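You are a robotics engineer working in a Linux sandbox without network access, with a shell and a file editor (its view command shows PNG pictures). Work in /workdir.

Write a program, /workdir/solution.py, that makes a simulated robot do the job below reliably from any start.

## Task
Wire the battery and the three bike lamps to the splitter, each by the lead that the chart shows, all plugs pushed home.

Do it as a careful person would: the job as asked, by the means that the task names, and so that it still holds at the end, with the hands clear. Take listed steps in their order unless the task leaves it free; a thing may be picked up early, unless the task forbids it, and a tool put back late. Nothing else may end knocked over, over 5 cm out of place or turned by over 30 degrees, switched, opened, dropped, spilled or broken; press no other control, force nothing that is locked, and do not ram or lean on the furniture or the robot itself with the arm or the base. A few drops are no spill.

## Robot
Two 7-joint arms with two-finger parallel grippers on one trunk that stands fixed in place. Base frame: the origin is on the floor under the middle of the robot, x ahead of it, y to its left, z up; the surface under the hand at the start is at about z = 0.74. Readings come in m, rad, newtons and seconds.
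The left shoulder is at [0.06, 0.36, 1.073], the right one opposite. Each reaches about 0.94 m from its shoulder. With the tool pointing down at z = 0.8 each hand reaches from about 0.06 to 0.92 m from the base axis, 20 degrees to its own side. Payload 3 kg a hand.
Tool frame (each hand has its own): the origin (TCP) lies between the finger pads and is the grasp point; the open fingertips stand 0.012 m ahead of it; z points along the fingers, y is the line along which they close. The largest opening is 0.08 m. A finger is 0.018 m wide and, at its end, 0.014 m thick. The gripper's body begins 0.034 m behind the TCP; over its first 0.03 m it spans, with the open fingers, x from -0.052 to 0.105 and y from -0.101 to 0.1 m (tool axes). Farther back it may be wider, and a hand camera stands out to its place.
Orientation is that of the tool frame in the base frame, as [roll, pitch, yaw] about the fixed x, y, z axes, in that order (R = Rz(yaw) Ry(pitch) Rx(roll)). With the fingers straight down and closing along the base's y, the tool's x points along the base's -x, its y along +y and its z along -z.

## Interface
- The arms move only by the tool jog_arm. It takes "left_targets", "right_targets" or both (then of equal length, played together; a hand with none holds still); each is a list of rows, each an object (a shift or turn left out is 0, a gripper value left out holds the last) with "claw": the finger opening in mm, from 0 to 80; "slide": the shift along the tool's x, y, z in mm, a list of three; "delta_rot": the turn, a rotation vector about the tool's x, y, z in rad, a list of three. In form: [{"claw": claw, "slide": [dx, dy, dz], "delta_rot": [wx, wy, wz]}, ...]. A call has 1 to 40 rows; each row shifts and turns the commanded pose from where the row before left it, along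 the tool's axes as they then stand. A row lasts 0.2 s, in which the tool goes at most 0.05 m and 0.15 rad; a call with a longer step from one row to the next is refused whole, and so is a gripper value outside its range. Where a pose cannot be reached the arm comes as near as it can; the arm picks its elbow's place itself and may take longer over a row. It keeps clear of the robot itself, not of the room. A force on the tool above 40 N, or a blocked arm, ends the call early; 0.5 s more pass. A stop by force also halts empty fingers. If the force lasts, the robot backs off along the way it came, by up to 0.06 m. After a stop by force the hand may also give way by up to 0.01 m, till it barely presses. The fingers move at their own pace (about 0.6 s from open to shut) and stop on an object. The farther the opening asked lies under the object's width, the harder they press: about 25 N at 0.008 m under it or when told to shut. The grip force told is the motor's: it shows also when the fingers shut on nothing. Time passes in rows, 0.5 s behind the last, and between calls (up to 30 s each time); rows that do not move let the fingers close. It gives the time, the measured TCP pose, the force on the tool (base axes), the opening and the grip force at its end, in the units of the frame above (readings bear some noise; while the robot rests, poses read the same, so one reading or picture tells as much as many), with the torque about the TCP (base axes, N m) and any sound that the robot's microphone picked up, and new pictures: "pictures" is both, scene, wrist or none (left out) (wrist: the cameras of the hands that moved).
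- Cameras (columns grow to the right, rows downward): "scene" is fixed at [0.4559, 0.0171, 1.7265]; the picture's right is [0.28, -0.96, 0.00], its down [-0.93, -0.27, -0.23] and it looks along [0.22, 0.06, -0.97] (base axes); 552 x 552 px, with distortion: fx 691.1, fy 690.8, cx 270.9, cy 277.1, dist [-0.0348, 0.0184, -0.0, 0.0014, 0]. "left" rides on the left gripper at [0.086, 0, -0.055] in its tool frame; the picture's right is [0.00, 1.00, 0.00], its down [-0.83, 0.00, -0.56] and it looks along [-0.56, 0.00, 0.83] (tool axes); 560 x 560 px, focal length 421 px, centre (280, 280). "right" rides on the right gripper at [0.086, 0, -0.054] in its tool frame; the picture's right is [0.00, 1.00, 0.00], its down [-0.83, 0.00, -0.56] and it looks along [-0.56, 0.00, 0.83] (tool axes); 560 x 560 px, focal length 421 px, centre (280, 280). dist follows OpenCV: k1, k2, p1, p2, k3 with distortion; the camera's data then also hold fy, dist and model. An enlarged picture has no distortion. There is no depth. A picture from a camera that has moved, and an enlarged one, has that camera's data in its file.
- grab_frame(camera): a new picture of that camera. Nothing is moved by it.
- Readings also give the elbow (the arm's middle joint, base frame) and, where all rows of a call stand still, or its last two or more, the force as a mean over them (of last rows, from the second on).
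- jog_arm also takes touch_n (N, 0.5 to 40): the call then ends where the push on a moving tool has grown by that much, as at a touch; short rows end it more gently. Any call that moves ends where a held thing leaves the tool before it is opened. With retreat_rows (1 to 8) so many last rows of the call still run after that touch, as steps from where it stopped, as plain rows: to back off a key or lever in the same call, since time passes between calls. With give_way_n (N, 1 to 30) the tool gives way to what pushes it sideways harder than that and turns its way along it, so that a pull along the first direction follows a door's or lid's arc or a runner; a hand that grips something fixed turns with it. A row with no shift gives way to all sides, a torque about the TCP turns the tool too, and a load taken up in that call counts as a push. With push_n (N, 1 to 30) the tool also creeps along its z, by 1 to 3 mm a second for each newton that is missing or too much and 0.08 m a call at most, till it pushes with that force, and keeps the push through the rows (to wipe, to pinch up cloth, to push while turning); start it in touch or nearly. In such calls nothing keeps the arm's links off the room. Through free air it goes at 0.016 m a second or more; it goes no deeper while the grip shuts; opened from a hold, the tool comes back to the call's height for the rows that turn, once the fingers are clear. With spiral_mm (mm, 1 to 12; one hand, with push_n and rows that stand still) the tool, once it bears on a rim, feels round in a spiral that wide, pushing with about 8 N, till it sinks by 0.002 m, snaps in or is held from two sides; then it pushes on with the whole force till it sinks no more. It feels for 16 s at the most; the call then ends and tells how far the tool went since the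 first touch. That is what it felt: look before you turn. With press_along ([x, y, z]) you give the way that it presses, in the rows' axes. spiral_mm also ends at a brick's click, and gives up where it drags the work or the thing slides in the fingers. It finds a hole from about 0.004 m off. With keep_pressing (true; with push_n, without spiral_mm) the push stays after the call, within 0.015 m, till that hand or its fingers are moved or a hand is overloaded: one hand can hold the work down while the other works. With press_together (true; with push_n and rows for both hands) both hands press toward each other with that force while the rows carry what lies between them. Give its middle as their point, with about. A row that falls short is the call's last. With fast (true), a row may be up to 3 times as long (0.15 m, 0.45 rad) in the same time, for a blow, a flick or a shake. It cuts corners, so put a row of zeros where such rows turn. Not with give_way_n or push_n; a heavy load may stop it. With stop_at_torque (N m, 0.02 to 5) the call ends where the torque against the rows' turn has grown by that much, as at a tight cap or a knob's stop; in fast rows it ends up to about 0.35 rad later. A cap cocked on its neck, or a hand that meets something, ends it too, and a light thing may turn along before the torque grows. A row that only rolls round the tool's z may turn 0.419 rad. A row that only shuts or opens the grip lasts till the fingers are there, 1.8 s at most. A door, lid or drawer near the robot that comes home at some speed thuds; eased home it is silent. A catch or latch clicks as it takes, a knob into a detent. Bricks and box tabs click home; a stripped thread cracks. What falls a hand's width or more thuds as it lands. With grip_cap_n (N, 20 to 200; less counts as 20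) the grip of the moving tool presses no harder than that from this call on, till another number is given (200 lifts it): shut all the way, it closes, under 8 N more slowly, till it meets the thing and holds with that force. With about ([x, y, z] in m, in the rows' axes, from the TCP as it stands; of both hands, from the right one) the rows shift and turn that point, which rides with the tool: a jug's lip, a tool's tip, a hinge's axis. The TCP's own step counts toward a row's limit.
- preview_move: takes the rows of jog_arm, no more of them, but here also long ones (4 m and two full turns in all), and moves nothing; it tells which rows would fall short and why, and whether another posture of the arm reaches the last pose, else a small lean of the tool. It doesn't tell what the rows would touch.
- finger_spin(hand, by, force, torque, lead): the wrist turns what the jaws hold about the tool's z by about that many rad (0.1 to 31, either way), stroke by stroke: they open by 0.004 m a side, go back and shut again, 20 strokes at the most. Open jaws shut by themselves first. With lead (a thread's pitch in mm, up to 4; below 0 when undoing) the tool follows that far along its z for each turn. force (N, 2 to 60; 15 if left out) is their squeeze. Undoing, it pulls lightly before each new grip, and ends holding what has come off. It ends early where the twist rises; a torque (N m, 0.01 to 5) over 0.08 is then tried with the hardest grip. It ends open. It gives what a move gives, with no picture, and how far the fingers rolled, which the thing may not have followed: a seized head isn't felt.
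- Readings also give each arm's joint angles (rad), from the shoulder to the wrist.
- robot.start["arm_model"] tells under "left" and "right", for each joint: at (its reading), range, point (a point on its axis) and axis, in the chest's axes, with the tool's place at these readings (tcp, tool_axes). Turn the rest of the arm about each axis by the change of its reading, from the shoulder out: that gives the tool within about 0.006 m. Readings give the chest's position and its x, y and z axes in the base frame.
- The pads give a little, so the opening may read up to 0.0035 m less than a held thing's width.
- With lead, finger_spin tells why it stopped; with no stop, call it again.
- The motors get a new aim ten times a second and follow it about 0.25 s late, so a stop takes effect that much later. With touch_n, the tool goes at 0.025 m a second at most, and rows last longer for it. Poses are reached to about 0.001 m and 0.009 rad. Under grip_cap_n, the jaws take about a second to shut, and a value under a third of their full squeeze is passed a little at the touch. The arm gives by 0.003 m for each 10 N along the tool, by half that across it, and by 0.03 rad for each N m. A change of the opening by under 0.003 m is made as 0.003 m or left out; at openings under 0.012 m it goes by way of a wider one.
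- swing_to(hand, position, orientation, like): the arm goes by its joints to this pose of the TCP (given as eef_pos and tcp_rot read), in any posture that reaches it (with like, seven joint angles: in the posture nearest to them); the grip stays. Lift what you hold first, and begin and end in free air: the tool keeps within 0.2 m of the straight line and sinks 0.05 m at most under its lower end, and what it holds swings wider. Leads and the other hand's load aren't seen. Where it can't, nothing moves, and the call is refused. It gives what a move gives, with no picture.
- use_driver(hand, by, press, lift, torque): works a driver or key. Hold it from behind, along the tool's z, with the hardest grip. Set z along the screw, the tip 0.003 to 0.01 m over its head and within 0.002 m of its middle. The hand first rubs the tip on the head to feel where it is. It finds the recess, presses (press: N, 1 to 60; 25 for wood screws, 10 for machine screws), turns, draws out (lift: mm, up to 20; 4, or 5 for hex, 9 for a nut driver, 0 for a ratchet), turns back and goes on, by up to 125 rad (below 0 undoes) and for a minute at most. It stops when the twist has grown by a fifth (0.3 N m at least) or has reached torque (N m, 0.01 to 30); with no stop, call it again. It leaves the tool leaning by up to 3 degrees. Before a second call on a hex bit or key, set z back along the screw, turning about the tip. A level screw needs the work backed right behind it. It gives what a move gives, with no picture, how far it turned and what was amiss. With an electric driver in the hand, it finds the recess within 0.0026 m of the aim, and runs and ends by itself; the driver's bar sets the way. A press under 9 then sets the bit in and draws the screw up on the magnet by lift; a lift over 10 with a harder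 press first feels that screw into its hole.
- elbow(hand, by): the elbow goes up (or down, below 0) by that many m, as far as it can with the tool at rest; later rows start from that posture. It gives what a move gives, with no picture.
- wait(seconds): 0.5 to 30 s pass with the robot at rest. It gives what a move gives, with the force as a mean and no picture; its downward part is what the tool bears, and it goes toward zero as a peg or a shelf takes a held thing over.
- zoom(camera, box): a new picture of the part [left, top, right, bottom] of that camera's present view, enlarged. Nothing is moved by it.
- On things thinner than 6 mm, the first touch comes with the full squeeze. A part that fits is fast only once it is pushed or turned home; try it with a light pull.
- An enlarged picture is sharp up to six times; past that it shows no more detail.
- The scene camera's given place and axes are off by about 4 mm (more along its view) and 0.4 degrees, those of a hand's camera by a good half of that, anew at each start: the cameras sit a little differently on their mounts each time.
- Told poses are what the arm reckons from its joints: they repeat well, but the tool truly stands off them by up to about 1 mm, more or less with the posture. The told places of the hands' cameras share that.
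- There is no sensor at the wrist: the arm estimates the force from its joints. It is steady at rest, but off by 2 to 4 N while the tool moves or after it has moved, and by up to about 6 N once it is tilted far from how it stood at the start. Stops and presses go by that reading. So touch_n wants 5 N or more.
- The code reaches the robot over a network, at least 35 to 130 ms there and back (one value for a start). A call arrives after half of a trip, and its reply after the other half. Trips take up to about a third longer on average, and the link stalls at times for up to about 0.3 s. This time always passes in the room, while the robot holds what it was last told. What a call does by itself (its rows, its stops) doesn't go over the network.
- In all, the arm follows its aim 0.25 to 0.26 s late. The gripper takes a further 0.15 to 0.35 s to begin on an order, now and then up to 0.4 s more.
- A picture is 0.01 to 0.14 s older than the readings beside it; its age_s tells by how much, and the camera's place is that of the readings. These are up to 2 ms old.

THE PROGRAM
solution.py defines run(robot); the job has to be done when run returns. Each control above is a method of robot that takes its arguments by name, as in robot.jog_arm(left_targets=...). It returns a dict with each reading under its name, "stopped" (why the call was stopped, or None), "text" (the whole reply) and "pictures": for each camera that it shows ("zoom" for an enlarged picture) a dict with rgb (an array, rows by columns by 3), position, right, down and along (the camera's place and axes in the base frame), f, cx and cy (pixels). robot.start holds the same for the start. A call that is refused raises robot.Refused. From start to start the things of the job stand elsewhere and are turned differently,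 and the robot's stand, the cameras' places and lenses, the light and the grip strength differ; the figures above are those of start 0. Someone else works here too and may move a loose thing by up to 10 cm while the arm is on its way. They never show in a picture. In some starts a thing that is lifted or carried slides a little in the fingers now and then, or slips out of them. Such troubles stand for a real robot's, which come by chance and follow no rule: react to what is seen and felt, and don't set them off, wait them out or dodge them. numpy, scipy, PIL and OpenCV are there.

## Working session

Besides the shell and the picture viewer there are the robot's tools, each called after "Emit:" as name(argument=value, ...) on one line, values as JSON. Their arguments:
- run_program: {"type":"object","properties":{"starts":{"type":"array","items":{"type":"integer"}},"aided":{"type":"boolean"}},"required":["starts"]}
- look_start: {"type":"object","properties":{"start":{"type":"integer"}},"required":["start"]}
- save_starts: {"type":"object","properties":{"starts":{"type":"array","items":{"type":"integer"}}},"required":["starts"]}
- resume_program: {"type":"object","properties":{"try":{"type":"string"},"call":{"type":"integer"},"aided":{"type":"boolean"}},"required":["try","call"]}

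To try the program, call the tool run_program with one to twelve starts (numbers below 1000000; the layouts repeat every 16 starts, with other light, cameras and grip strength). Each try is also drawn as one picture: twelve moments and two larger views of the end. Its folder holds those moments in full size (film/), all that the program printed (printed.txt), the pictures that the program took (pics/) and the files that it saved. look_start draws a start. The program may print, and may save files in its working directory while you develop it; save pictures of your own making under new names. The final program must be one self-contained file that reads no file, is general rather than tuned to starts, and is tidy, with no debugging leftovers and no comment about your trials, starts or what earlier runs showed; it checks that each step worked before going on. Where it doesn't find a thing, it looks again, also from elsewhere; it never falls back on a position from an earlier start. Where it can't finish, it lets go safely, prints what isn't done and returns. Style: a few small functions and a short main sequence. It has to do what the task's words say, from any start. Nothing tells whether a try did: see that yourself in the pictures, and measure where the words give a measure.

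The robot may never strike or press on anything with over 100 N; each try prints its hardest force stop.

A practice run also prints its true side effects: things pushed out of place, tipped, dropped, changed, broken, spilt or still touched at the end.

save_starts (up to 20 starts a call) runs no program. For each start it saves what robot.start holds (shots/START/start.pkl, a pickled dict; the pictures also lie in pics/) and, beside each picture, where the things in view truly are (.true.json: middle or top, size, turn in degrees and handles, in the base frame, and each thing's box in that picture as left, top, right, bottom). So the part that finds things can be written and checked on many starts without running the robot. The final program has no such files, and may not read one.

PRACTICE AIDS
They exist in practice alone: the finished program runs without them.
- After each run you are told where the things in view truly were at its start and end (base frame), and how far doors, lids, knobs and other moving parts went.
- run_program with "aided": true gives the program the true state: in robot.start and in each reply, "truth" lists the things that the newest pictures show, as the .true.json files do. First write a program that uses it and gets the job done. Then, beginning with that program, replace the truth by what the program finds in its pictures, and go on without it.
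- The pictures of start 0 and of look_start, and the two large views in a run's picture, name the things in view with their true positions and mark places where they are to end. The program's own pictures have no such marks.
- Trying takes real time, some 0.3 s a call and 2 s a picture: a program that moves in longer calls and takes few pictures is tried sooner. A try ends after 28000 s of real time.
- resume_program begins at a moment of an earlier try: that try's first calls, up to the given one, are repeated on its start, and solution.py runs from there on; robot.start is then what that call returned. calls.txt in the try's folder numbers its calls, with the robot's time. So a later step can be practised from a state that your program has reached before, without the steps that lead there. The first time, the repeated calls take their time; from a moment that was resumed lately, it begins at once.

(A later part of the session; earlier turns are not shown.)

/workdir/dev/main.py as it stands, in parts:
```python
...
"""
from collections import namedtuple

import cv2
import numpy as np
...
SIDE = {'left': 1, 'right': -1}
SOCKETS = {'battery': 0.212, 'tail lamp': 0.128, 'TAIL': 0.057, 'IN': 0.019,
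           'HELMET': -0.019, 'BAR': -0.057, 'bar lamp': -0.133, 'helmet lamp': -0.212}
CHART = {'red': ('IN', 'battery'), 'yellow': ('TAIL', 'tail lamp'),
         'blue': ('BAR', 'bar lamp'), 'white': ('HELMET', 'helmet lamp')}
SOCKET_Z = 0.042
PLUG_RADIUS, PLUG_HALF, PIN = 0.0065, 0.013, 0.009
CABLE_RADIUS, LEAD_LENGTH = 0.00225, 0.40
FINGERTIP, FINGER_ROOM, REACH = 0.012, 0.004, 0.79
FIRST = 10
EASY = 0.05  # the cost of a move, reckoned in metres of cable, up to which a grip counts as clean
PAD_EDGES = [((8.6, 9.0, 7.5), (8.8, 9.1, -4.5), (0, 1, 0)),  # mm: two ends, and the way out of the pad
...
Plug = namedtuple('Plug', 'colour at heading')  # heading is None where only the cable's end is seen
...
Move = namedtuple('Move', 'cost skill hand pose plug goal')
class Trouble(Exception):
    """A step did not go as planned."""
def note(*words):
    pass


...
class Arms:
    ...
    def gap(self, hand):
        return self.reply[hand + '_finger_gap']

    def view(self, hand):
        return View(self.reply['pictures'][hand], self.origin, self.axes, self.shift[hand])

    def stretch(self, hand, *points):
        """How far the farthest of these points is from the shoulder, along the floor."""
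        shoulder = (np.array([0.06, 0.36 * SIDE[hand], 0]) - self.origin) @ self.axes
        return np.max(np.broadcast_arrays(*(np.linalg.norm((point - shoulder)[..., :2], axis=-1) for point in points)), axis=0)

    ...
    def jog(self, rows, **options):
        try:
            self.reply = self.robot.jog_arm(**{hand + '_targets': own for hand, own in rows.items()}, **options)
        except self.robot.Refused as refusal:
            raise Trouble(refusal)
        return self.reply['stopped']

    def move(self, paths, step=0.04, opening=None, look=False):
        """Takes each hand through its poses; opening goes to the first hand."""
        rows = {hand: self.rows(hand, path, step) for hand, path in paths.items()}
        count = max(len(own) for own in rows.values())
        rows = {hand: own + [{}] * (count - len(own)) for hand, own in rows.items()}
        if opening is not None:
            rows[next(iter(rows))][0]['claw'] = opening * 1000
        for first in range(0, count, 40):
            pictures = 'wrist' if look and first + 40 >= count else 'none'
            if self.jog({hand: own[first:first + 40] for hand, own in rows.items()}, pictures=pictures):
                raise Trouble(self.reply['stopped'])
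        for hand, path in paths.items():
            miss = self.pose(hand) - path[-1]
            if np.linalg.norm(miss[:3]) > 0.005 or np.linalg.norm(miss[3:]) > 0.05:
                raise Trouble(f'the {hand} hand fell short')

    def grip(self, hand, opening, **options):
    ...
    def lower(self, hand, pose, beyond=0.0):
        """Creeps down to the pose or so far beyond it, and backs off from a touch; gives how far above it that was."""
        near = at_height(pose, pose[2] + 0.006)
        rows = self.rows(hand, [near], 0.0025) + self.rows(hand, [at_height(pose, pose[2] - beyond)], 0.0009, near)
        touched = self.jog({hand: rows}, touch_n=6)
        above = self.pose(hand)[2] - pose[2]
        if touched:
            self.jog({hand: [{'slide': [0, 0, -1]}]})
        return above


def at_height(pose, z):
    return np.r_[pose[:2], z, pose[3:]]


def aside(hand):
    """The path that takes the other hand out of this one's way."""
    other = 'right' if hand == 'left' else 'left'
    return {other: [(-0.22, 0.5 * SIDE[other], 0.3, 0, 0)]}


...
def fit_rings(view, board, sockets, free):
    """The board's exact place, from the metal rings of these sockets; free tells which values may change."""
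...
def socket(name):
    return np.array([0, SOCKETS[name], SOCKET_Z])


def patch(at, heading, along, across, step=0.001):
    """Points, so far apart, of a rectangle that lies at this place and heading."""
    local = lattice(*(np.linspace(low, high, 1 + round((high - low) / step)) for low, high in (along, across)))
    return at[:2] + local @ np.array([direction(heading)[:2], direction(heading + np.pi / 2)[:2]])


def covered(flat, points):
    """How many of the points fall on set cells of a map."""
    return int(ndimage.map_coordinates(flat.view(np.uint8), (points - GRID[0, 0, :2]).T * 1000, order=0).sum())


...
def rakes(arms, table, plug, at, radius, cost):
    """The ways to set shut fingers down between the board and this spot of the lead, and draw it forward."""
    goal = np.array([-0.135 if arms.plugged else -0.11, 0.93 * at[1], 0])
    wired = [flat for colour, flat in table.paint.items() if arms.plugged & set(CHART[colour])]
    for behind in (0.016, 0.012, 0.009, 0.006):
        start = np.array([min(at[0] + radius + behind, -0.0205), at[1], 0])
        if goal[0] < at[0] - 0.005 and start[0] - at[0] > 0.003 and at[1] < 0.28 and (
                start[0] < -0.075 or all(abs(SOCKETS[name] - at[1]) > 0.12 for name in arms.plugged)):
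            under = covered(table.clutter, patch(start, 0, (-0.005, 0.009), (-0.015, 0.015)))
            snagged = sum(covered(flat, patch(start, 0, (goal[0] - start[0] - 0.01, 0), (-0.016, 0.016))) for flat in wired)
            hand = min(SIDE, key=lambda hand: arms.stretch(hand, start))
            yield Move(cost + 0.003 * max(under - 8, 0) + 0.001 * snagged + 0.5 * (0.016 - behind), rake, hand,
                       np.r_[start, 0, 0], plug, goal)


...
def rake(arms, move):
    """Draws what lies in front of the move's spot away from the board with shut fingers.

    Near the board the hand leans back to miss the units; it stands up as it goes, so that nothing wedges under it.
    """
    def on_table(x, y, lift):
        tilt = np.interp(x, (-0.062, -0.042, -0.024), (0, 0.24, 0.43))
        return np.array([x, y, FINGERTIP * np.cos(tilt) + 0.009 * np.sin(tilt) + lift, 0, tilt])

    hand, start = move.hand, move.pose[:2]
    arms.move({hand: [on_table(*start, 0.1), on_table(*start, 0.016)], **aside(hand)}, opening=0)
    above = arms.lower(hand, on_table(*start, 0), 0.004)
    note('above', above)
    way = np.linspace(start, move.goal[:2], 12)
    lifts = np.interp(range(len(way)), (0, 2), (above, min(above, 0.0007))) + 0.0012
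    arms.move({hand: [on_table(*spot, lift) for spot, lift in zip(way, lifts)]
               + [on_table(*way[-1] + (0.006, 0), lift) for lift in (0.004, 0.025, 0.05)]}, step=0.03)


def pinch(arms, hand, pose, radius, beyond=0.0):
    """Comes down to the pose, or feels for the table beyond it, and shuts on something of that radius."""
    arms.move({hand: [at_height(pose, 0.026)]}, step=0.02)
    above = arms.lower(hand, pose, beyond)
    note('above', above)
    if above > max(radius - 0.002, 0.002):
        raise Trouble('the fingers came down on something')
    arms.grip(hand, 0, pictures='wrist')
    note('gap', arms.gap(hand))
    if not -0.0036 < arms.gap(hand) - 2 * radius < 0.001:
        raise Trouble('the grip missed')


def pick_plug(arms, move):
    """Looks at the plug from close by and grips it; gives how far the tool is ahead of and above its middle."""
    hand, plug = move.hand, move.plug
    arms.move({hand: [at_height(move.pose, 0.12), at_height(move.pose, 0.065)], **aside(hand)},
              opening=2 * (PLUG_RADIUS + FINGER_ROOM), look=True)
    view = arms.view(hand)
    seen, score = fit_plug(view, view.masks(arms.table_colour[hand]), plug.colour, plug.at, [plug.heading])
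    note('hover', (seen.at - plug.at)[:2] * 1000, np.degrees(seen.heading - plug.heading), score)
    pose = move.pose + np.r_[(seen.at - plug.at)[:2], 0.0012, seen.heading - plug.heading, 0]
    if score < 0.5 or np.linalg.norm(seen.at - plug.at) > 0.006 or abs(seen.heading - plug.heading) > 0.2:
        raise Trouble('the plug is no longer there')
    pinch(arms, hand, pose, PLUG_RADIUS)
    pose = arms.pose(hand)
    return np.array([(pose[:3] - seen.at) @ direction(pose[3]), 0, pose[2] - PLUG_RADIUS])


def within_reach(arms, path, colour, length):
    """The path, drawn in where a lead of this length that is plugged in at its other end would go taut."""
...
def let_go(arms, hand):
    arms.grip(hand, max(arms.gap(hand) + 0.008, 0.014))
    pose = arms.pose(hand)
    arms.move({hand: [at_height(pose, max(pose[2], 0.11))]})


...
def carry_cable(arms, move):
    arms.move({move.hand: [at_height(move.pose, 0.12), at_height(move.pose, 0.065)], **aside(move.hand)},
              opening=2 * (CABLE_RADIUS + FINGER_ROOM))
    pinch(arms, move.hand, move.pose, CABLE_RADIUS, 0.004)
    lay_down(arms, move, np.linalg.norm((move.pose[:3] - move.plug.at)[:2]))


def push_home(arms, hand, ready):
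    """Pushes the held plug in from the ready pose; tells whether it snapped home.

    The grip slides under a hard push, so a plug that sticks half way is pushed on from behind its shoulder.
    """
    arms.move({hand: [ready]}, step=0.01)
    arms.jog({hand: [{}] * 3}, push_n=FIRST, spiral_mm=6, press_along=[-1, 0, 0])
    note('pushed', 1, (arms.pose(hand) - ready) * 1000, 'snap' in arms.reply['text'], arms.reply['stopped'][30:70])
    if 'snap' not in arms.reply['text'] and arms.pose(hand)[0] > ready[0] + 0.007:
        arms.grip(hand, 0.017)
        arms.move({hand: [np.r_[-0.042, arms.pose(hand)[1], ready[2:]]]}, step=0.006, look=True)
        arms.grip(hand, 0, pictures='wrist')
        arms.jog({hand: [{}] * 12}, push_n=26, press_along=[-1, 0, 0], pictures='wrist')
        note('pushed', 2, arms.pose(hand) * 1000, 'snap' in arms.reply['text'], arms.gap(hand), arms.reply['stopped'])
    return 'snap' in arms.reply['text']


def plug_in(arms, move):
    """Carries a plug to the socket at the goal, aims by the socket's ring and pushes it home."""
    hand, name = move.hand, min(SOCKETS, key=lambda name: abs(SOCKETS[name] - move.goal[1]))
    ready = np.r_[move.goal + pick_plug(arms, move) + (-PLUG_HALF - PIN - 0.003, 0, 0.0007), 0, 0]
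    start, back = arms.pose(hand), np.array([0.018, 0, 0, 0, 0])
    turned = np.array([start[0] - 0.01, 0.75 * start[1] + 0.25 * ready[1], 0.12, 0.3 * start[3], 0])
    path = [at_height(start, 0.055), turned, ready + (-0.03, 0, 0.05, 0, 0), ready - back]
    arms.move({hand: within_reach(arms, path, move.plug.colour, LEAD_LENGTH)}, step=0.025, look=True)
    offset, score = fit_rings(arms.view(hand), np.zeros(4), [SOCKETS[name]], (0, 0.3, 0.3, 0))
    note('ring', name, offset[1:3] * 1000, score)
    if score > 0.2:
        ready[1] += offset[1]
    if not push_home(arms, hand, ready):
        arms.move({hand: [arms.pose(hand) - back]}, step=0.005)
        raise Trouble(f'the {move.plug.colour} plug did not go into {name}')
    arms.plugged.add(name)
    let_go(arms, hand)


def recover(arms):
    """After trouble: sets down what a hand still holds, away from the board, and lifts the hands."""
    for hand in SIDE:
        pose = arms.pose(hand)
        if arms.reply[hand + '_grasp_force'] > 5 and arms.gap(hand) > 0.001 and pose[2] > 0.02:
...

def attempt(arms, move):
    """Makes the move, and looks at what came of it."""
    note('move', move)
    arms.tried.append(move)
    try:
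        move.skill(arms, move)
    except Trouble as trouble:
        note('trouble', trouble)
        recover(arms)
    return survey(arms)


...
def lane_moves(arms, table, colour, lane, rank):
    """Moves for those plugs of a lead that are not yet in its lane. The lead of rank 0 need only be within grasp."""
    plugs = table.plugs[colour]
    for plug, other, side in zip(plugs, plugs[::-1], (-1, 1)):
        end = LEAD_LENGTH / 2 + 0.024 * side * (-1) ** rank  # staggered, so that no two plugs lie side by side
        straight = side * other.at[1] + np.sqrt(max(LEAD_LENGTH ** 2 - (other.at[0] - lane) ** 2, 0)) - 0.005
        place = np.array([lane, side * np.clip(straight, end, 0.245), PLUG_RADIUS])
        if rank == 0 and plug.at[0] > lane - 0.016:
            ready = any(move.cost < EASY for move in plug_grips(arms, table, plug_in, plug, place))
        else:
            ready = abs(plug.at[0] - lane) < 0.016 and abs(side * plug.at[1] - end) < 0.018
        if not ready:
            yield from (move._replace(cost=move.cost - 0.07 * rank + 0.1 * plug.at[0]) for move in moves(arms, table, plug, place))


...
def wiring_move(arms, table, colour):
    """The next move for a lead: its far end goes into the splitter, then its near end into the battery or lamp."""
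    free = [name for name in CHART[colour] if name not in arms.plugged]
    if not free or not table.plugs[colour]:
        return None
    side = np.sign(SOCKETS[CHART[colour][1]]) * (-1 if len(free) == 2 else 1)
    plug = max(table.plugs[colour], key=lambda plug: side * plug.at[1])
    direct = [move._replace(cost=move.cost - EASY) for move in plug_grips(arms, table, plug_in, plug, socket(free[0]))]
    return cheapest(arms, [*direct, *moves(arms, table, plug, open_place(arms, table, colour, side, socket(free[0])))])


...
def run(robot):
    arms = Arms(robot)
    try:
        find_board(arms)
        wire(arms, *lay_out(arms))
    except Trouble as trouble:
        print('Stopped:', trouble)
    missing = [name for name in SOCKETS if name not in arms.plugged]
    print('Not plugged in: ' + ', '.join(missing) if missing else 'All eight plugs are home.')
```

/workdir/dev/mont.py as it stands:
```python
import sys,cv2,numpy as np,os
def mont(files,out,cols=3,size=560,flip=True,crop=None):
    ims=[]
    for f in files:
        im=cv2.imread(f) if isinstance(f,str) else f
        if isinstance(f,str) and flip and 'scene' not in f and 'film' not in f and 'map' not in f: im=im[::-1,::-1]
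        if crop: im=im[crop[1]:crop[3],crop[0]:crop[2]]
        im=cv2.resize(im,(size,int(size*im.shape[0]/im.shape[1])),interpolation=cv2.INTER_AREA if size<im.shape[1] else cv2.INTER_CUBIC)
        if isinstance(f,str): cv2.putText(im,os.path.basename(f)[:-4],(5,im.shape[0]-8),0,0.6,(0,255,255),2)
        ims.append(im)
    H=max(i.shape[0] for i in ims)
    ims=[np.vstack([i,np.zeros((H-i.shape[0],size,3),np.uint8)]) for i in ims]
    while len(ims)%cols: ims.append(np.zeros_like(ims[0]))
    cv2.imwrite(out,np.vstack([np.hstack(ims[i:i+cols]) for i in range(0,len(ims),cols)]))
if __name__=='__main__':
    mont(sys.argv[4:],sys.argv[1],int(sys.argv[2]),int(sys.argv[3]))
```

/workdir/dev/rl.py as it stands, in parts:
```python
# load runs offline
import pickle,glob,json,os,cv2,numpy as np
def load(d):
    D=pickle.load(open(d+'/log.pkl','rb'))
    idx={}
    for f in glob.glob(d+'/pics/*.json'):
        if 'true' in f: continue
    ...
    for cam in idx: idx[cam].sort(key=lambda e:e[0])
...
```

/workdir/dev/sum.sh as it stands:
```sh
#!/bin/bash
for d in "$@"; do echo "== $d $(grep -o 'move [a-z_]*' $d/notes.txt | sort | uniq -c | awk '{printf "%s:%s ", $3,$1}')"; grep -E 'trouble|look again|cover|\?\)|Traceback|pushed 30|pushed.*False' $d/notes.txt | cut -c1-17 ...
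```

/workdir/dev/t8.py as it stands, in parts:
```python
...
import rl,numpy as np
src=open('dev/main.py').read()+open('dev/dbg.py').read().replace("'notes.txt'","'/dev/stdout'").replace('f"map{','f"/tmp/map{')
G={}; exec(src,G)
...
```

View /tmp/m.png

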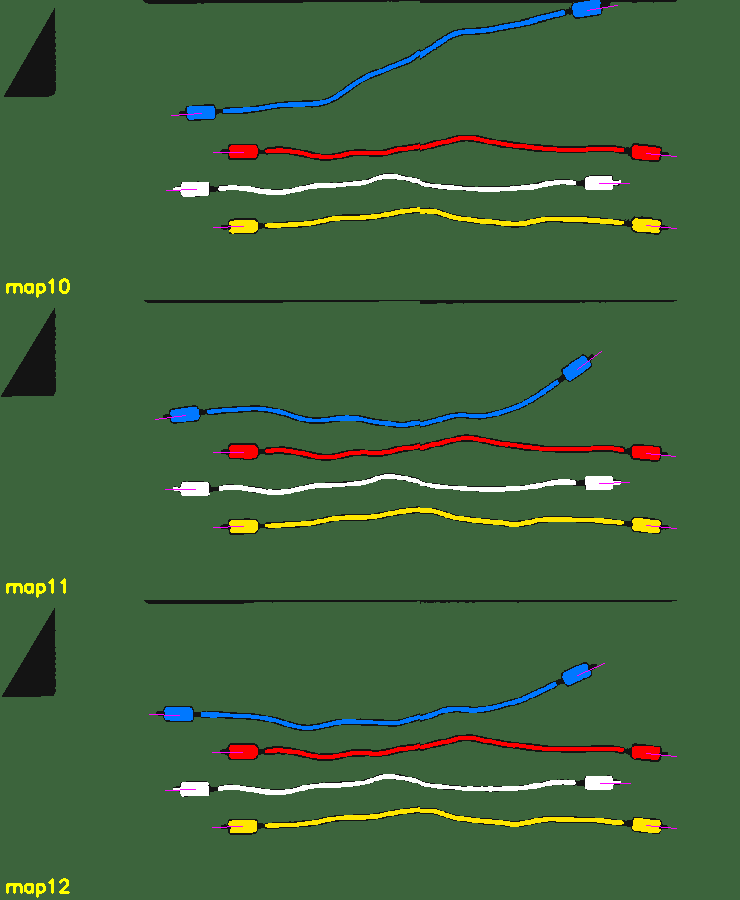

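```bash
cd /workdir && python3 dev/mont.py /tmp/m.png 2 560 runs/010_start5/pics/001_left.png runs/010_start5/pics/001_right.png runs/010_start5/pics/002_left.png runs/010_start5/pics/002_right.png
```

```text
(no output)
```

View /tmp/m.png

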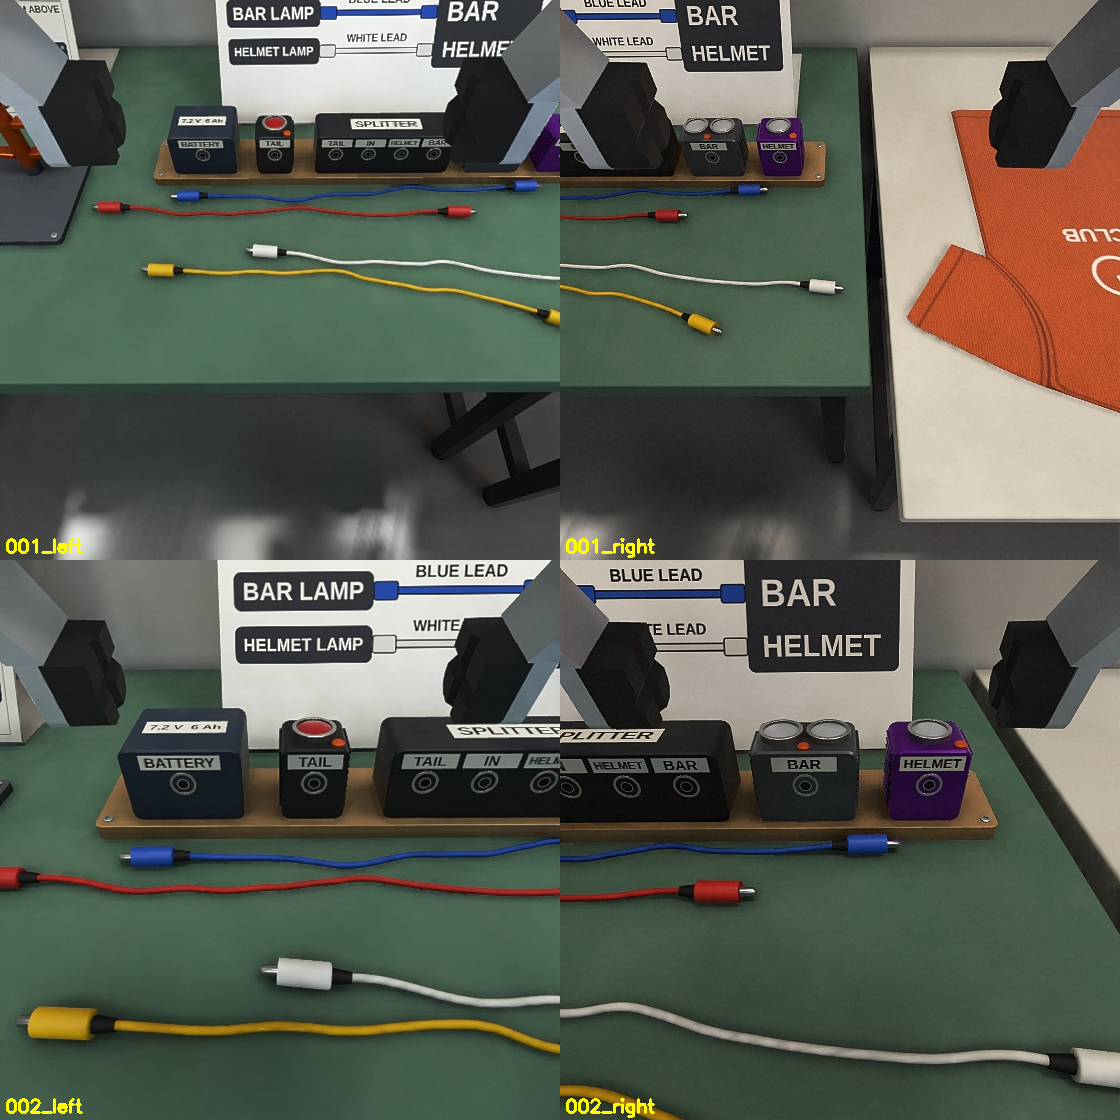

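```bash
cd /workdir && cp dev/main.py dev/main_v2.py && python3 - <<'EOF'
s=open('dev/main.py').read()
def rep(a,b,n=1):
    global s
    assert s.count(a)==n,(s.count(a),a)
    s=s.replace(a,b)
rep("FIRST = 10\n","")
# closed-loop move
rep('''        """Takes each hand through its poses; opening goes to the first hand."""
''','''        """Takes each hand through its poses; opening goes to the first hand."""
        if self.follow(paths, step, opening, look) and self.follow({hand: path[-1:] for hand, path in paths.items()}, step, None, look):
            raise Trouble('a hand fell short')

    def follow(self, paths, step, opening, look):
        """Plays the paths together; tells whether a hand ended off its last pose."""
''')
rep('''        for hand, path in paths.items():
            miss = self.pose(hand) - path[-1]
            if np.linalg.norm(miss[:3]) > 0.005 or np.linalg.norm(miss[3:]) > 0.05:
                raise Trouble(f'the {hand} hand fell short')
''','''        misses = [self.pose(hand) - path[-1] for hand, path in paths.items()]
        return any(np.linalg.norm(miss[:3]) > 0.005 or np.linalg.norm(miss[3:]) > 0.05 for miss in misses)
''')
rep('''        near = at_height(pose, pose[2] + 0.006)
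        rows = self.rows(hand, [near], 0.0025) + self.rows(hand, [at_height(pose, pose[2] - beyond)], 0.0009, near)
''','''        near = raised(pose, 0.005)
        rows = self.rows(hand, [near], 0.0025) + self.rows(hand, [raised(pose, -beyond)], 0.0006, near)
''')
rep('''def aside(hand):''','''def raised(pose, by):
    return at_height(pose, pose[2] + by)


def aside(hand):''')
# rake
rep("for behind in (0.016, 0.012, 0.009, 0.006):","for behind in (0.022, 0.016, 0.012, 0.009, 0.006):")
rep('''            under = covered(table.clutter, patch(start, 0, (-0.005, 0.009), (-0.015, 0.015)))
''','''            under = covered(table.clutter, patch(start, 0, (-0.005, 0.009), (-0.015, 0.015)))
            under += covered(table.bulky, patch(start, 0, (-0.005 if start[0] > -0.045 else -0.011, 0.01), (-0.018, 0.018)))
''')
rep("0.5 * (0.016 - behind)","0.5 * abs(0.016 - behind)")
rep('''    note('above', above)
    way =''','''    note('above', above)
    if above > 0.007:
        raise Trouble('the fingers came down on something')
    way =''')
# pinch / pick
rep("arms.move({hand: [at_height(pose, 0.026)]}, step=0.02)","arms.move({hand: [raised(pose, 0.013)]}, step=0.02)")
rep('''    arms.move({hand: [at_height(move.pose, 0.12), at_height(move.pose, 0.065)], **aside(hand)},
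              opening=2 * (PLUG_RADIUS + FINGER_ROOM), look=True)
''','''    hover(arms, move, PLUG_RADIUS, look=True)
''')
rep('''    arms.move({move.hand: [at_height(move.pose, 0.12), at_height(move.pose, 0.065)], **aside(move.hand)},
              opening=2 * (CABLE_RADIUS + FINGER_ROOM))
''','''    hover(arms, move, CABLE_RADIUS)
''')
rep('''def pinch(arms''','''def hover(arms, move, radius, look=False):
    arms.move({move.hand: [raised(move.pose, 0.108), raised(move.pose, 0.053)], **aside(move.hand)},
              opening=2 * (radius + FINGER_ROOM), look=look)


def holds(arms, hand, radius):
    return -0.0036 < arms.gap(hand) - 2 * radius < 0.001


def pinch(arms''')
rep("    if not -0.0036 < arms.gap(hand) - 2 * radius < 0.001:\n","    if not holds(arms, hand, radius):\n")
rep("np.r_[(seen.at - plug.at)[:2], 0.0012, seen.heading","np.r_[(seen.at - plug.at)[:2], 0.002, seen.heading")
rep("0, pose[2] - PLUG_RADIUS])","0, pose[2] - plug.at[2]])")
a=s.index("def push_home("); b=s.index("def attempt(")
s=s[:a]+'''def push_home(arms, hand, ready):
    """Pushes the held plug in from the ready pose, harder if it sticks; tells whether it snapped home."""
    arms.move({hand: [ready]}, step=0.01)
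    for force in (24, 30):
        arms.jog({hand: [{}] * 3}, push_n=force, spiral_mm=6, press_along=[-1, 0, 0])
        note('pushed', force, (arms.pose(hand) - ready) * 1000, 'snap' in arms.reply['text'], str(arms.reply['stopped'])[30:70])
        if 'snap' in arms.reply['text']:
            return True
        if arms.pose(hand)[0] < ready[0] + 0.006 or not holds(arms, hand, PLUG_RADIUS):
            break
    return False


def plug_in(arms, move):
    """Brings a plug before the socket at the goal, aims by the socket's ring and pushes it home."""
    hand, name = move.hand, min(SOCKETS, key=lambda name: abs(SOCKETS[name] - move.goal[1]))
    ready = np.r_[move.goal + pick_plug(arms, move) + (-PLUG_HALF - PIN - 0.003, 0, 0.0007), 0, 0]
    start, back = arms.pose(hand), np.array([0.018, 0, 0, 0, 0])
    turned = np.array([start[0] - 0.01, 0.75 * start[1] + 0.25 * ready[1], 0.12, 0.3 * start[3], 0])
    way = [at_height(start, 0.055), turned, ready + (-0.03, 0, 0.05, 0, 0)] if move.plug.at[2] < SOCKET_Z else []
    arms.move({hand: within_reach(arms, [*way, ready - back], move.plug.colour, LEAD_LENGTH)}, step=0.025, look=True)
    if not holds(arms, hand, PLUG_RADIUS):
        raise Trouble('the plug slid in the fingers')
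    offset, score = fit_rings(arms.view(hand), np.zeros(4), [SOCKETS[name]], (0, 0.3, 0.3, 0))
    note('ring', name, offset[1:3] * 1000, score)
    if score > 0.2:
        ready[1] += offset[1]
    if not push_home(arms, hand, ready):
        arms.move({hand: [arms.pose(hand) - back]}, step=0.005)
        raise Trouble(f'the {move.plug.colour} plug did not go into {name}')
    arms.plugged.add(name)
    let_go(arms, hand)


def recover(arms):
    """Sets down what a hand still holds, away from the board, opens the hands and lifts them."""
    for hand in SIDE:
        pose = arms.pose(hand)
        if arms.reply[hand + '_grasp_force'] > 5 and arms.gap(hand) > 0.001 and pose[2] > 0.022:
            pose[0] = min(pose[0], -0.15)
            with suppress(Trouble):
                arms.move({hand: [at_height(pose, max(pose[2], 0.06)), at_height(pose, 0.028)]}, step=0.02)
                arms.lower(hand, at_height(pose, FINGERTIP + 0.003))
        if arms.pose(hand)[2] < 0.2:
            with suppress(Trouble):
                let_go(arms, hand)


'''+s[b:]
rep("from collections import namedtuple\n","from collections import namedtuple\nfrom contextlib import suppress\n")
rep("ready = abs(plug.at[0] - lane) < 0.016 and abs(side * plug.at[1] - end) < 0.018",
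    "ready = abs(plug.at[0] - lane) < 0.016 and end - 0.018 < side * plug.at[1] < abs(place[1]) + 0.018")
rep('''    side = np.sign(SOCKETS[CHART[colour][1]])''','''    if free[0] in table.seated:  # in its socket, but it has not snapped home
        plug = Plug(colour, socket(free[0]) - (PLUG_HALF + 0.004, 0, 0), 0.0)
        pose = np.r_[plug.at + (-0.002, 0, FINGERTIP - PLUG_RADIUS), 0, 0]
        return Move(0, plug_in, min(SIDE, key=lambda hand: arms.stretch(hand, plug.at)), pose, plug, socket(free[0]))
    side = np.sign(SOCKETS[CHART[colour][1]])''')
rep('''        print('Stopped:', trouble)
''','''        print('Stopped:', trouble)
        recover(arms)
''')
open('dev/main.py','w').write(s)
EOF
cat dev/main.py dev/dbg.py > solution.py; python3 -c "import ast;ast.parse(open('solution.py').read())"; python3 dev/t8.py runs/010_start5 11 2>&1 | cut -c1-200; python3 dev/t8.py runs/010_start6 6 2>&1 | cut -c1-200
```

```text
[0s #0] map 0 r(-159,-226,-95) r(-158,177,90) y(-232,-226,-95) y(-233,176,91) b(-76,-157,-53) b(-122,234,97) w(-190,-180,-89) w(-196,224,90)
[0s #0] move rake R c=0.08 b(-76,-157,-53) at(-52,-151,0) to(-110,-140)
plugged set() time 0.756695032119751 0.14175724983215332
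[0s #0] map 0 r(-72,-138,-89) r(-158,250,93) y(-197,-177,-95) y(-195,227,92) b(-39,-170,-93) b(-14,233,86) w(-234,-225,-93) w(-220,179,97)
[0s #0] move rake R c=0.08 b(-39,-170,-93) at(-20,-162,0) to(-110,-151)
[0s #0] move rake R c=0.04 r(-72,-138,-89) at(-53,-101,0) to(-110,-94)
plugged set() time 0.7765393257141113 0.28342366218566895
```

Emit:
run_program(starts=[20,21,22,23,24,26,27,28], aided=true)

```text
start 20: the program ran to its end; ended at 522 s after 200 calls; force stops 0; side effects: ls yellow lead a on the floor; ls yellow lead b on the floor; picture: runs/011_start20/film.png
truly, at the start (base frame, m): blue lead middle [0.683, -0.102, 0.743]; blue plug middle [0.695, 0.1, 0.746], turned -5.0 degrees; blue plug middle [0.678, -0.303, 0.746], turned 179.0 degrees; red lead middle [0.665, -0.033, 0.743]; red plug middle [0.687, 0.167, 0.746], turned -7.0 degrees; red plug middle [0.645, -0.234, 0.746], turned 174.0 degrees; white lead middle [0.581, -0.008, 0.743]; white plug middle [0.642, 0.184, 0.746], turned -16.0 degrees; white plug middle [0.522, -0.201, 0.746], turned 165.0 degrees; yellow lead middle [0.547, -0.11, 0.744]; yellow plug middle [0.565, 0.09, 0.746], turned -14.0 degrees; yellow plug middle [0.535, -0.312, 0.746], turned 172.0 degrees; pedal platform middle [0.727, 0.36, 0.81], turned -90.0 degrees; wiring chart middle [0.916, -0.136, 0.873], turned -86.0 degrees
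truly, at the end (base frame, m): blue lead middle [0.594, -0.16, 0.762]; blue plug middle [0.699, -0.127, 0.782], turned -91.0 degrees; blue plug middle [0.699, -0.203, 0.782], turned -90.0 degrees; red lead middle [0.603, 0.046, 0.761]; red plug middle [0.698, 0.142, 0.783], turned -89.0 degrees; red plug middle [0.699, -0.051, 0.782], turned -90.0 degrees; white lead middle [0.601, -0.182, 0.767]; white plug middle [0.699, -0.089, 0.782], turned -90.0 degrees; white plug middle [0.699, -0.282, 0.783], turned -90.0 degrees; yellow lead middle [0.377, 0.142, 0.003]; yellow plug middle [0.343, -0.055, 0.007], turned 175.0 degrees; yellow plug middle [0.404, 0.34, 0.007], turned 1.0 degrees; pedal platform middle [0.727, 0.36, 0.81], turned -90.0 degrees; spindle nut middle [0.644, 0.39, 0.763], turned -90.0 degrees; wiring chart middle [0.916, -0.136, 0.873], turned -86.0 degrees
Not plugged in: tail lamp, TAIL

start 21: the program ran to its end; ended at 420 s after 163 calls; force stops 0; side effects: none; picture: runs/011_start21/film.png
truly, at the start (base frame, m): blue lead middle [0.739, 0.11, 0.743]; blue plug middle [0.732, 0.311, 0.746], turned 2.0 degrees; blue plug middle [0.745, -0.092, 0.746], turned -178.0 degrees; red lead middle [0.708, 0.199, 0.743]; red plug middle [0.714, 0.401, 0.746], turned -1.0 degrees; red plug middle [0.704, -0.003, 0.746], turned 179.0 degrees; white lead middle [0.626, 0.017, 0.743]; white plug middle [0.647, 0.218, 0.746], turned -6.0 degrees; white plug middle [0.605, -0.183, 0.746], turned 173.0 degrees; yellow lead middle [0.609, 0.126, 0.743]; yellow plug middle [0.623, 0.327, 0.746], turned -3.0 degrees; yellow plug middle [0.562, -0.069, 0.746], turned 156.0 degrees; spindle nut middle [0.694, 0.54, 0.763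], turned -90.0 degrees; pedal platform middle [0.777, 0.51, 0.81], turned -90.0 degrees
truly, at the end (base frame, m): blue lead middle [0.644, -0.007, 0.764]; blue plug middle [0.749, 0.023, 0.782], turned -90.0 degrees; blue plug middle [0.749, -0.053, 0.783], turned -91.0 degrees; red lead middle [0.653, 0.196, 0.761]; red plug middle [0.748, 0.292, 0.783], turned -89.0 degrees; red plug middle [0.749, 0.099, 0.782], turned -90.0 degrees; white lead middle [0.652, -0.034, 0.769]; white plug middle [0.749, 0.062, 0.782], turned -91.0 degrees; white plug middle [0.749, -0.132, 0.783], turned -90.0 degrees; yellow lead middle [0.645, 0.162, 0.762]; yellow plug middle [0.749, 0.208, 0.782], turned -90.0 degrees; yellow plug middle [0.749, 0.137, 0.782], turned -90.0 degrees; pedal platform middle [0.777, 0.51, 0.81], turned -90.0 degrees; wiring chart middle [0.971, 0.072, 0.873], turned -89.0 degrees
All eight plugs are home.

start 22: the program ran to its end; ended at 484 s after 174 calls; force stops 0; side effects: none; picture: runs/011_start22/film.png
truly, at the start (base frame, m): blue lead middle [0.585, 0.01, 0.743]; blue plug middle [0.596, 0.211, 0.746], turned -3.0 degrees; blue plug middle [0.573, -0.192, 0.746], turned 177.0 degrees; red lead middle [0.534, 0.043, 0.743]; red plug middle [0.528, 0.245, 0.746], turned 2.0 degrees; red plug middle [0.54, -0.159, 0.746], turned -178.0 degrees; white lead middle [0.488, -0.068, 0.744]; white plug middle [0.411, 0.11, 0.746], turned 41.0 degrees; white plug middle [0.502, -0.266, 0.746], turned -179.0 degrees; yellow lead middle [0.494, 0.12, 0.743]; yellow plug middle [0.514, 0.321, 0.746], turned -6.0 degrees; yellow plug middle [0.474, -0.081, 0.746], turned 174.0 degrees; pedal platform middle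 [0.627, 0.41, 0.81], turned -90.0 degrees; wiring chart middle [0.794, -0.006, 0.873], turned -93.0 degrees
truly, at the end (base frame, m): blue lead middle [0.494, -0.105, 0.764]; blue plug middle [0.599, -0.077, 0.782], turned -90.0 degrees; blue plug middle [0.599, -0.153, 0.783], turned -94.0 degrees; red lead middle [0.503, 0.096, 0.761]; red plug middle [0.598, 0.192, 0.783], turned -88.0 degrees; red plug middle [0.599, 0.0, 0.782], turned -91.0 degrees; white lead middle [0.501, -0.13, 0.767]; white plug middle [0.599, -0.038, 0.782], turned -92.0 degrees; white plug middle [0.599, -0.232, 0.782], turned -91.0 degrees; yellow lead middle [0.494, 0.066, 0.763]; yellow plug middle [0.598, 0.109, 0.783], turned -91.0 degrees; yellow plug middle [0.599, 0.037, 0.782], turned -90.0 degrees; pedal platform middle [0.627, 0.41, 0.81], turned -90.0 degrees; wiring chart middle [0.794, -0.006, 0.873], turned -93.0 degrees
All eight plugs are home.

start 23: the program ran to its end; ended at 480 s after 189 calls; force stops 0; side effects: none; picture: runs/011_start23/film.png
truly, at the start (base frame, m): blue lead middle [0.638, -0.036, 0.743]; blue plug middle [0.638, 0.166, 0.746], turned 0.0 degrees; blue plug middle [0.637, -0.237, 0.746], turned 180.0 degrees; red lead middle [0.55, -0.006, 0.744]; red plug middle [0.559, 0.195, 0.746], turned 6.0 degrees; red plug middle [0.563, -0.203, 0.746], turned -159.0 degrees; white lead middle [0.598, -0.137, 0.743]; white plug middle [0.603, 0.065, 0.746], turned -1.0 degrees; white plug middle [0.594, -0.339, 0.746], turned 180.0 degrees; yellow lead middle [0.569, -0.071, 0.744]; yellow plug middle [0.541, 0.128, 0.746], turned -1.0 degrees; yellow plug middle [0.611, -0.268, 0.747], turned -172.0 degrees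; pedal platform middle [0.677, 0.36, 0.81], turned -90.0 degrees; wiring chart middle [0.868, -0.077, 0.873], turned -86.0 degrees
truly, at the end (base frame, m): blue lead middle [0.543, -0.159, 0.762]; blue plug middle [0.649, -0.127, 0.782], turned -90.0 degrees; blue plug middle [0.649, -0.203, 0.782], turned -90.0 degrees; red lead middle [0.552, 0.043, 0.765]; red plug middle [0.649, 0.142, 0.782], turned -90.0 degrees; red plug middle [0.649, -0.051, 0.782], turned -90.0 degrees; white lead middle [0.552, -0.184, 0.767]; white plug middle [0.649, -0.089, 0.782], turned -90.0 degrees; white plug middle [0.649, -0.282, 0.782], turned -90.0 degrees; yellow lead middle [0.545, 0.013, 0.762]; yellow plug middle [0.649, 0.058, 0.782], turned -91.0 degrees; yellow plug middle [0.649, -0.013, 0.782], turned -90.0 degrees; pedal platform middle [0.677, 0.36, 0.81], turned -90.0 degrees; wiring chart middle [0.868, -0.077, 0.873], turned -86.0 degrees
All eight plugs are home.

start 24: the program ran to its end; ended at 449 s after 180 calls; force stops 0; side effects: none; picture: runs/011_start24/film.png
truly, at the start (base frame, m): blue lead middle [0.581, -0.028, 0.743]; blue plug middle [0.574, 0.174, 0.746], turned 2.0 degrees; blue plug middle [0.587, -0.23, 0.746], turned -178.0 degrees; red lead middle [0.559, -0.118, 0.743]; red plug middle [0.555, 0.084, 0.746], turned 1.0 degrees; red plug middle [0.564, -0.32, 0.746], turned -179.0 degrees; white lead middle [0.513, -0.102, 0.743]; white plug middle [0.512, 0.099, 0.746], turned 0.0 degrees; white plug middle [0.515, -0.304, 0.746], turned -180.0 degrees; yellow lead middle [0.479, 0.049, 0.743]; yellow plug middle [0.494, 0.25, 0.746], turned -4.0 degrees; yellow plug middle [0.463, -0.152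, 0.746], turned 176.0 degrees; pedal platform middle [0.627, 0.36, 0.81], turned -90.0 degrees; wiring chart middle [0.805, -0.104, 0.873], turned -84.0 degrees
truly, at the end (base frame, m): blue lead middle [0.493, -0.157, 0.764]; blue plug middle [0.599, -0.127, 0.782], turned -90.0 degrees; blue plug middle [0.598, -0.203, 0.783], turned -93.0 degrees; red lead middle [0.502, 0.044, 0.765]; red plug middle [0.599, 0.142, 0.782], turned 90.0 degrees; red plug middle [0.599, -0.051, 0.782], turned 90.0 degrees; white lead middle [0.501, -0.184, 0.769]; white plug middle [0.599, -0.089, 0.782], turned -90.0 degrees; white plug middle [0.599, -0.282, 0.783], turned -91.0 degrees; yellow lead middle [0.494, 0.014, 0.763]; yellow plug middle [0.599, 0.058, 0.782], turned -90.0 degrees; yellow plug middle [0.599, -0.013, 0.782], turned -90.0 degrees; pedal platform middle [0.627, 0.36, 0.81], turned -90.0 degrees; spindle nut middle [0.544, 0.39, 0.763], turned -90.0 degrees; wiring chart middle [0.805, -0.104, 0.873], turned -84.0 degrees
All eight plugs are home.

start 26: the program ran to its end; ended at 449 s after 178 calls; force stops 0; side effects: none; picture: runs/011_start26/film.png
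truly, at the start (base frame, m): blue lead middle [0.555, -0.108, 0.743]; blue plug middle [0.559, 0.094, 0.746], turned -1.0 degrees; blue plug middle [0.55, -0.31, 0.746], turned 179.0 degrees; red lead middle [0.54, 0.008, 0.743]; red plug middle [0.554, 0.209, 0.746], turned -4.0 degrees; red plug middle [0.527, -0.193, 0.746], turned 176.0 degrees; white lead middle [0.499, -0.119, 0.743]; white plug middle [0.495, 0.083, 0.746], turned 1.0 degrees; white plug middle [0.504, -0.321, 0.746], turned -179.0 degrees; yellow lead middle [0.464, 0.025, 0.743]; yellow plug middle [0.498, 0.224, 0.746], turned -10.0 degrees; yellow plug middle [0.43, -0.174, 0.746], turned 170.0 degrees; wiring chart middle [0.81, -0.036, 0.873], turned -96.0 degrees; pedal platform middle [0.627, 0.36, 0.81], turned -90.0 degrees; spindle nut middle [0.544, 0.39, 0.763], turned -90.0 degrees
truly, at the end (base frame, m): blue lead middle [0.494, -0.16, 0.764]; blue plug middle [0.599, -0.127, 0.782], turned -90.0 degrees; blue plug middle [0.599, -0.203, 0.783], turned -92.0 degrees; red lead middle [0.503, 0.045, 0.761]; red plug middle [0.598, 0.142, 0.783], turned -88.0 degrees; red plug middle [0.599, -0.051, 0.782], turned -90.0 degrees; white lead middle [0.501, -0.185, 0.768]; white plug middle [0.598, -0.089, 0.783], turned -89.0 degrees; white plug middle [0.599, -0.282, 0.782], turned -90.0 degrees; yellow lead middle [0.495, 0.012, 0.763]; yellow plug middle [0.599, 0.059, 0.782], turned -91.0 degrees; yellow plug middle [0.598, -0.013, 0.783], turned -89.0 degrees; pedal platform middle [0.627, 0.36, 0.81], turned -90.0 degrees; wiring chart middle [0.81, -0.036, 0.873], turned -96.0 degrees
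All eight plugs are home.

start 27: the program ran to its end; ended at 446 s after 183 calls; force stops 0; side effects: none; picture: runs/011_start27/film.png
truly, at the start (base frame, m): blue lead middle [0.637, 0.022, 0.743]; blue plug middle [0.639, 0.223, 0.746], turned -1.0 degrees; blue plug middle [0.634, -0.18, 0.746], turned 179.0 degrees; red lead middle [0.597, 0.114, 0.743]; red plug middle [0.592, 0.315, 0.746], turned 1.0 degrees; red plug middle [0.603, -0.088, 0.746], turned -179.0 degrees; white lead middle [0.553, 0.015, 0.743]; white plug middle [0.564, 0.217, 0.746], turned -3.0 degrees; white plug middle [0.543, -0.186, 0.746], turned 177.0 degrees; yellow lead middle [0.53, 0.162, 0.743]; yellow plug middle [0.523, 0.364, 0.746], turned 2.0 degrees; yellow plug middle [0.536, -0.04, 0.746], turned -178.0 degrees; pedal platform middle [0.677, 0.51, 0.81], turned -90.0 degrees; spindle nut middle [0.594, 0.54, 0.763], turned -90.0 degrees
truly, at the end (base frame, m): blue lead middle [0.544, -0.009, 0.763]; blue plug middle [0.649, 0.023, 0.782], turned -90.0 degrees; blue plug middle [0.649, -0.053, 0.782], turned -91.0 degrees; red lead middle [0.554, 0.195, 0.759]; red plug middle [0.649, 0.292, 0.782], turned -89.0 degrees; red plug middle [0.649, 0.099, 0.782], turned -90.0 degrees; white lead middle [0.554, -0.021, 0.772]; white plug middle [0.649, 0.061, 0.782], turned 90.0 degrees; white plug middle [0.649, -0.132, 0.782], turned 90.0 degrees; yellow lead middle [0.562, 0.129, 0.769]; yellow plug middle [0.649, 0.208, 0.783], turned -93.0 degrees; yellow plug middle [0.649, 0.137, 0.782], turned 87.0 degrees; pedal platform middle [0.677, 0.51, 0.81], turned -90.0 degrees; wiring chart middle [0.856, 0.162, 0.873], turned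 -84.0 degrees
All eight plugs are home.

start 28: the program ran to its end; ended at 465 s after 182 calls; force stops 0; side effects: none; picture: runs/011_start28/film.png
truly, at the start (base frame, m): blue lead middle [0.63, -0.104, 0.743]; blue plug middle [0.615, 0.097, 0.746], turned 4.0 degrees; blue plug middle [0.645, -0.305, 0.746], turned -176.0 degrees; red lead middle [0.595, 0.028, 0.743]; red plug middle [0.589, 0.23, 0.746], turned 2.0 degrees; red plug middle [0.603, -0.173, 0.746], turned -178.0 degrees; white lead middle [0.562, -0.085, 0.743]; white plug middle [0.561, 0.117, 0.746], turned 1.0 degrees; white plug middle [0.564, -0.286, 0.746], turned -179.0 degrees; yellow lead middle [0.481, -0.052, 0.743]; yellow plug middle [0.51, 0.147, 0.746], turned -9.0 degrees; yellow plug middle [0.45, -0.251, 0.746], turned 171.0 degrees; pedal platform middle [0.677, 0.36, 0.81], turned -90.0 degrees; spindle nut middle [0.594, 0.39, 0.763], turned -90.0 degrees; wiring chart middle [0.863, 0.04, 0.873], turned -88.0 degrees
truly, at the end (base frame, m): blue lead middle [0.544, -0.16, 0.763]; blue plug middle [0.649, -0.127, 0.782], turned -89.0 degrees; blue plug middle [0.649, -0.203, 0.783], turned -91.0 degrees; red lead middle [0.553, 0.045, 0.761]; red plug middle [0.648, 0.142, 0.783], turned -89.0 degrees; red plug middle [0.649, -0.051, 0.782], turned -90.0 degrees; white lead middle [0.551, -0.185, 0.768]; white plug middle [0.649, -0.089, 0.782], turned -90.0 degrees; white plug middle [0.649, -0.282, 0.783], turned -90.0 degrees; yellow lead middle [0.545, 0.012, 0.762]; yellow plug middle [0.649, 0.058, 0.782], turned -90.0 degrees; yellow plug middle [0.649, -0.013, 0.782], turned -90.0 degrees; pedal platform middle [0.677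, 0.36, 0.81], turned -90.0 degrees; wiring chart middle [0.863, 0.04, 0.873], turned -88.0 degrees; spindle nut middle [0.594, 0.39, 0.763], turned -90.0 degrees
All eight plugs are home.
```

```bash
cd /workdir && bash dev/sum.sh runs/011_* | cut -c1-190; grep -E "move|map|trouble" runs/011_start20/notes.txt | cut -c1-200 | tail -32
```

```text
== runs/011_start20 carry_cable:3 carry_plug:7 plug_in:7 rake:6 
[284s #105] pushed 24 [  8.6  -0.1   0.4  -0.4 -37. ] False  it sank and bears again, or is held fro
[293s #106] pushed 30 [  8.8  -0.1   1.1  -7.7 -77. ] False  it sank and bears again, or is held fro
[294s #107] trouble the blue plug did not go into bar lamp
[314s #117] trouble the fingers came down on something
[520s #199] look again
[522s #200] look again
== runs/011_start21 carry_plug:6 plug_in:8 rake:5 
[30s #12] look again
== runs/011_start22 carry_plug:7 plug_in:8 rake:5 
[320s #119] pushed 24 [  7.   -0.1   0.1  10.1 -10. ] False 
[330s #120] pushed 30 [ 11.1   1.1  -0.9 -31.1  18. ] True  it sank and bears again, or is held fro
[447s #160] pushed 24 [  8.1   0.1   0.8   6.  -17. ] False 
[456s #161] pushed 30 [ 12.2   1.5  -0.4 -39.2  18. ] True  it sank and bears again, or is held fro
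== runs/011_start23 carry_cable:4 carry_plug:4 plug_in:8 rake:6 
== runs/011_start24 carry_cable:3 carry_plug:5 plug_in:8 rake:5 
[131s #53] trouble a hand fell short
== runs/011_start26 carry_cable:3 carry_plug:5 plug_in:8 rake:4 
== runs/011_start27 carry_plug:8 plug_in:8 rake:5 
== runs/011_start28 carry_cable:1 carry_plug:6 plug_in:8 rake:7 
[164s #63] move carry_cable L c=-0.00 r(-106,163,68) at(-121,123,64) to(-159,176)
[187s #73] map 9 r(-158,-226,-97) r(-160,176,93) y(-231,-226,-96) y(-233,178,91) b(-34,-233,-90) b(-18,171,86) w(-195,-178,-95) w(-196,227,91)
[187s #73] move rake R c=0.11 b(-34,-233,-90) at(-20,-197,0) to(-110,-183)
[203s #78] map 10 r(-158,-226,-97) r(-160,176,93) y(-231,-226,-96) y(-233,178,90) b(-119,-223,-94) b(-18,168,82) w(-194,-177,-96) w(-196,228,90)
[203s #78] move rake L c=0.16 b(-18,168,82) at(-20,83,0) to(-110,78)
[220s #83] map 11 r(-158,-226,-97) r(-160,176,93) y(-231,-226,-96) y(-233,178,91) b(-120,-228,-99) b(-72,155,51) w(-194,-177,-96) w(-196,228,91)
[220s #83] move rake L c=0.09 b(-72,155,51) at(-48,149,0) to(-110,139)
[235s #88] map 12 r(-158,-226,-97) r(-160,176,94) y(-231,-226,-96) y(-233,178,90) b(-120,-229,-97) b(-118,174,84) w(-195,-178,-95) w(-196,228,92)
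[235s #88] move plug_in R c=-0.04 b(-118,174,84) at(-118,172,84) to(0,-57)
[261s #98] map 13 r(-158,-227,-97) r(-160,176,93) y(-231,-226,-95) y(-233,178,91) b(-117,-231,-47) w(-194,-177,-96) w(-196,228,92)
[261s #98] move plug_in R c=-0.04 b(-117,-231,-47) at(-118,-229,-47) to(0,-133)
[294s #107] trouble the blue plug did not go into bar lamp
[306s #113] map 14 r(-158,-227,-97) r(-160,176,94) y(-231,-226,-96) y(-233,178,91) b(-147,-132,-3) w(-197,-176,-86) w(-197,227,91)
[306s #113] move carry_cable R c=0.16 b(-147,-132,-3) at(-164,-10,1) to(-195,-235)
[314s #117] trouble the fingers came down on something
[319s #120] map 15 r(-158,-227,-97) r(-160,176,94) y(-231,-226,-95) y(-233,178,92) b(-147,-132,-6) w(-197,-176,-87) w(-196,228,93)
[319s #120] move carry_cable R c=0.16 b(-147,-132,-6) at(-188,-127,10) to(-195,-245)
[345s #131] map 16 r(-158,-227,-97) r(-160,176,93) y(-231,-226,-96) y(-233,178,91) b(-189,-244,-68) w(-197,-178,-82) w(-196,225,90)
[345s #131] move plug_in R c=0.02 b(-189,-244,-68) at(-190,-242,-78) to(0,-133)
[369s #141] map 17 r(-157,-227,-97) r(-160,176,95) y(-231,-226,-96) y(-233,178,90) w(-197,-178,-82) w(-197,226,90)
[369s #141] move plug_in R c=-0.04 r(-157,-227,-97) at(-157,-225,-97) to(0,19)
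[396s #151] map 18 r(-163,184,49) y(-231,-226,-95) y(-233,178,90) w(-197,-178,-82) w(-197,227,87)
[396s #151] move plug_in L c=-0.04 r(-163,184,49) at(-164,183,49) to(0,212)
[427s #161] map 19 y(-231,-226,-96) y(-233,178,90) w(-197,-178,-82) w(-196,227,88)
[427s #161] move plug_in R c=-0.04 w(-196,227,88) at(-197,225,88) to(0,-19)
[454s #171] map 20 y(-231,-226,-96) y(-233,179,91) w(-204,-186,-52)
[454s #171] move carry_plug R c=0.03 w(-204,-186,-52) at(-205,-184,-42) to(-150,-200)
[475s #180] map 21 y(-231,-226,-93) y(-233,178,92) w(-206,-245,-85)
[475s #180] move carry_plug R c=0.13 w(-206,-245,-85) at(-206,-243,-65) to(-150,-200)
[495s #189] map 22 y(-239,-226,-86) y(-233,177,92) w(-226,-256,-89)
[495s #189] move plug_in R c=-0.00 w(-226,-256,-89) at(-226,-254,-79) to(0,-212)
[522s #200] map 23 
```

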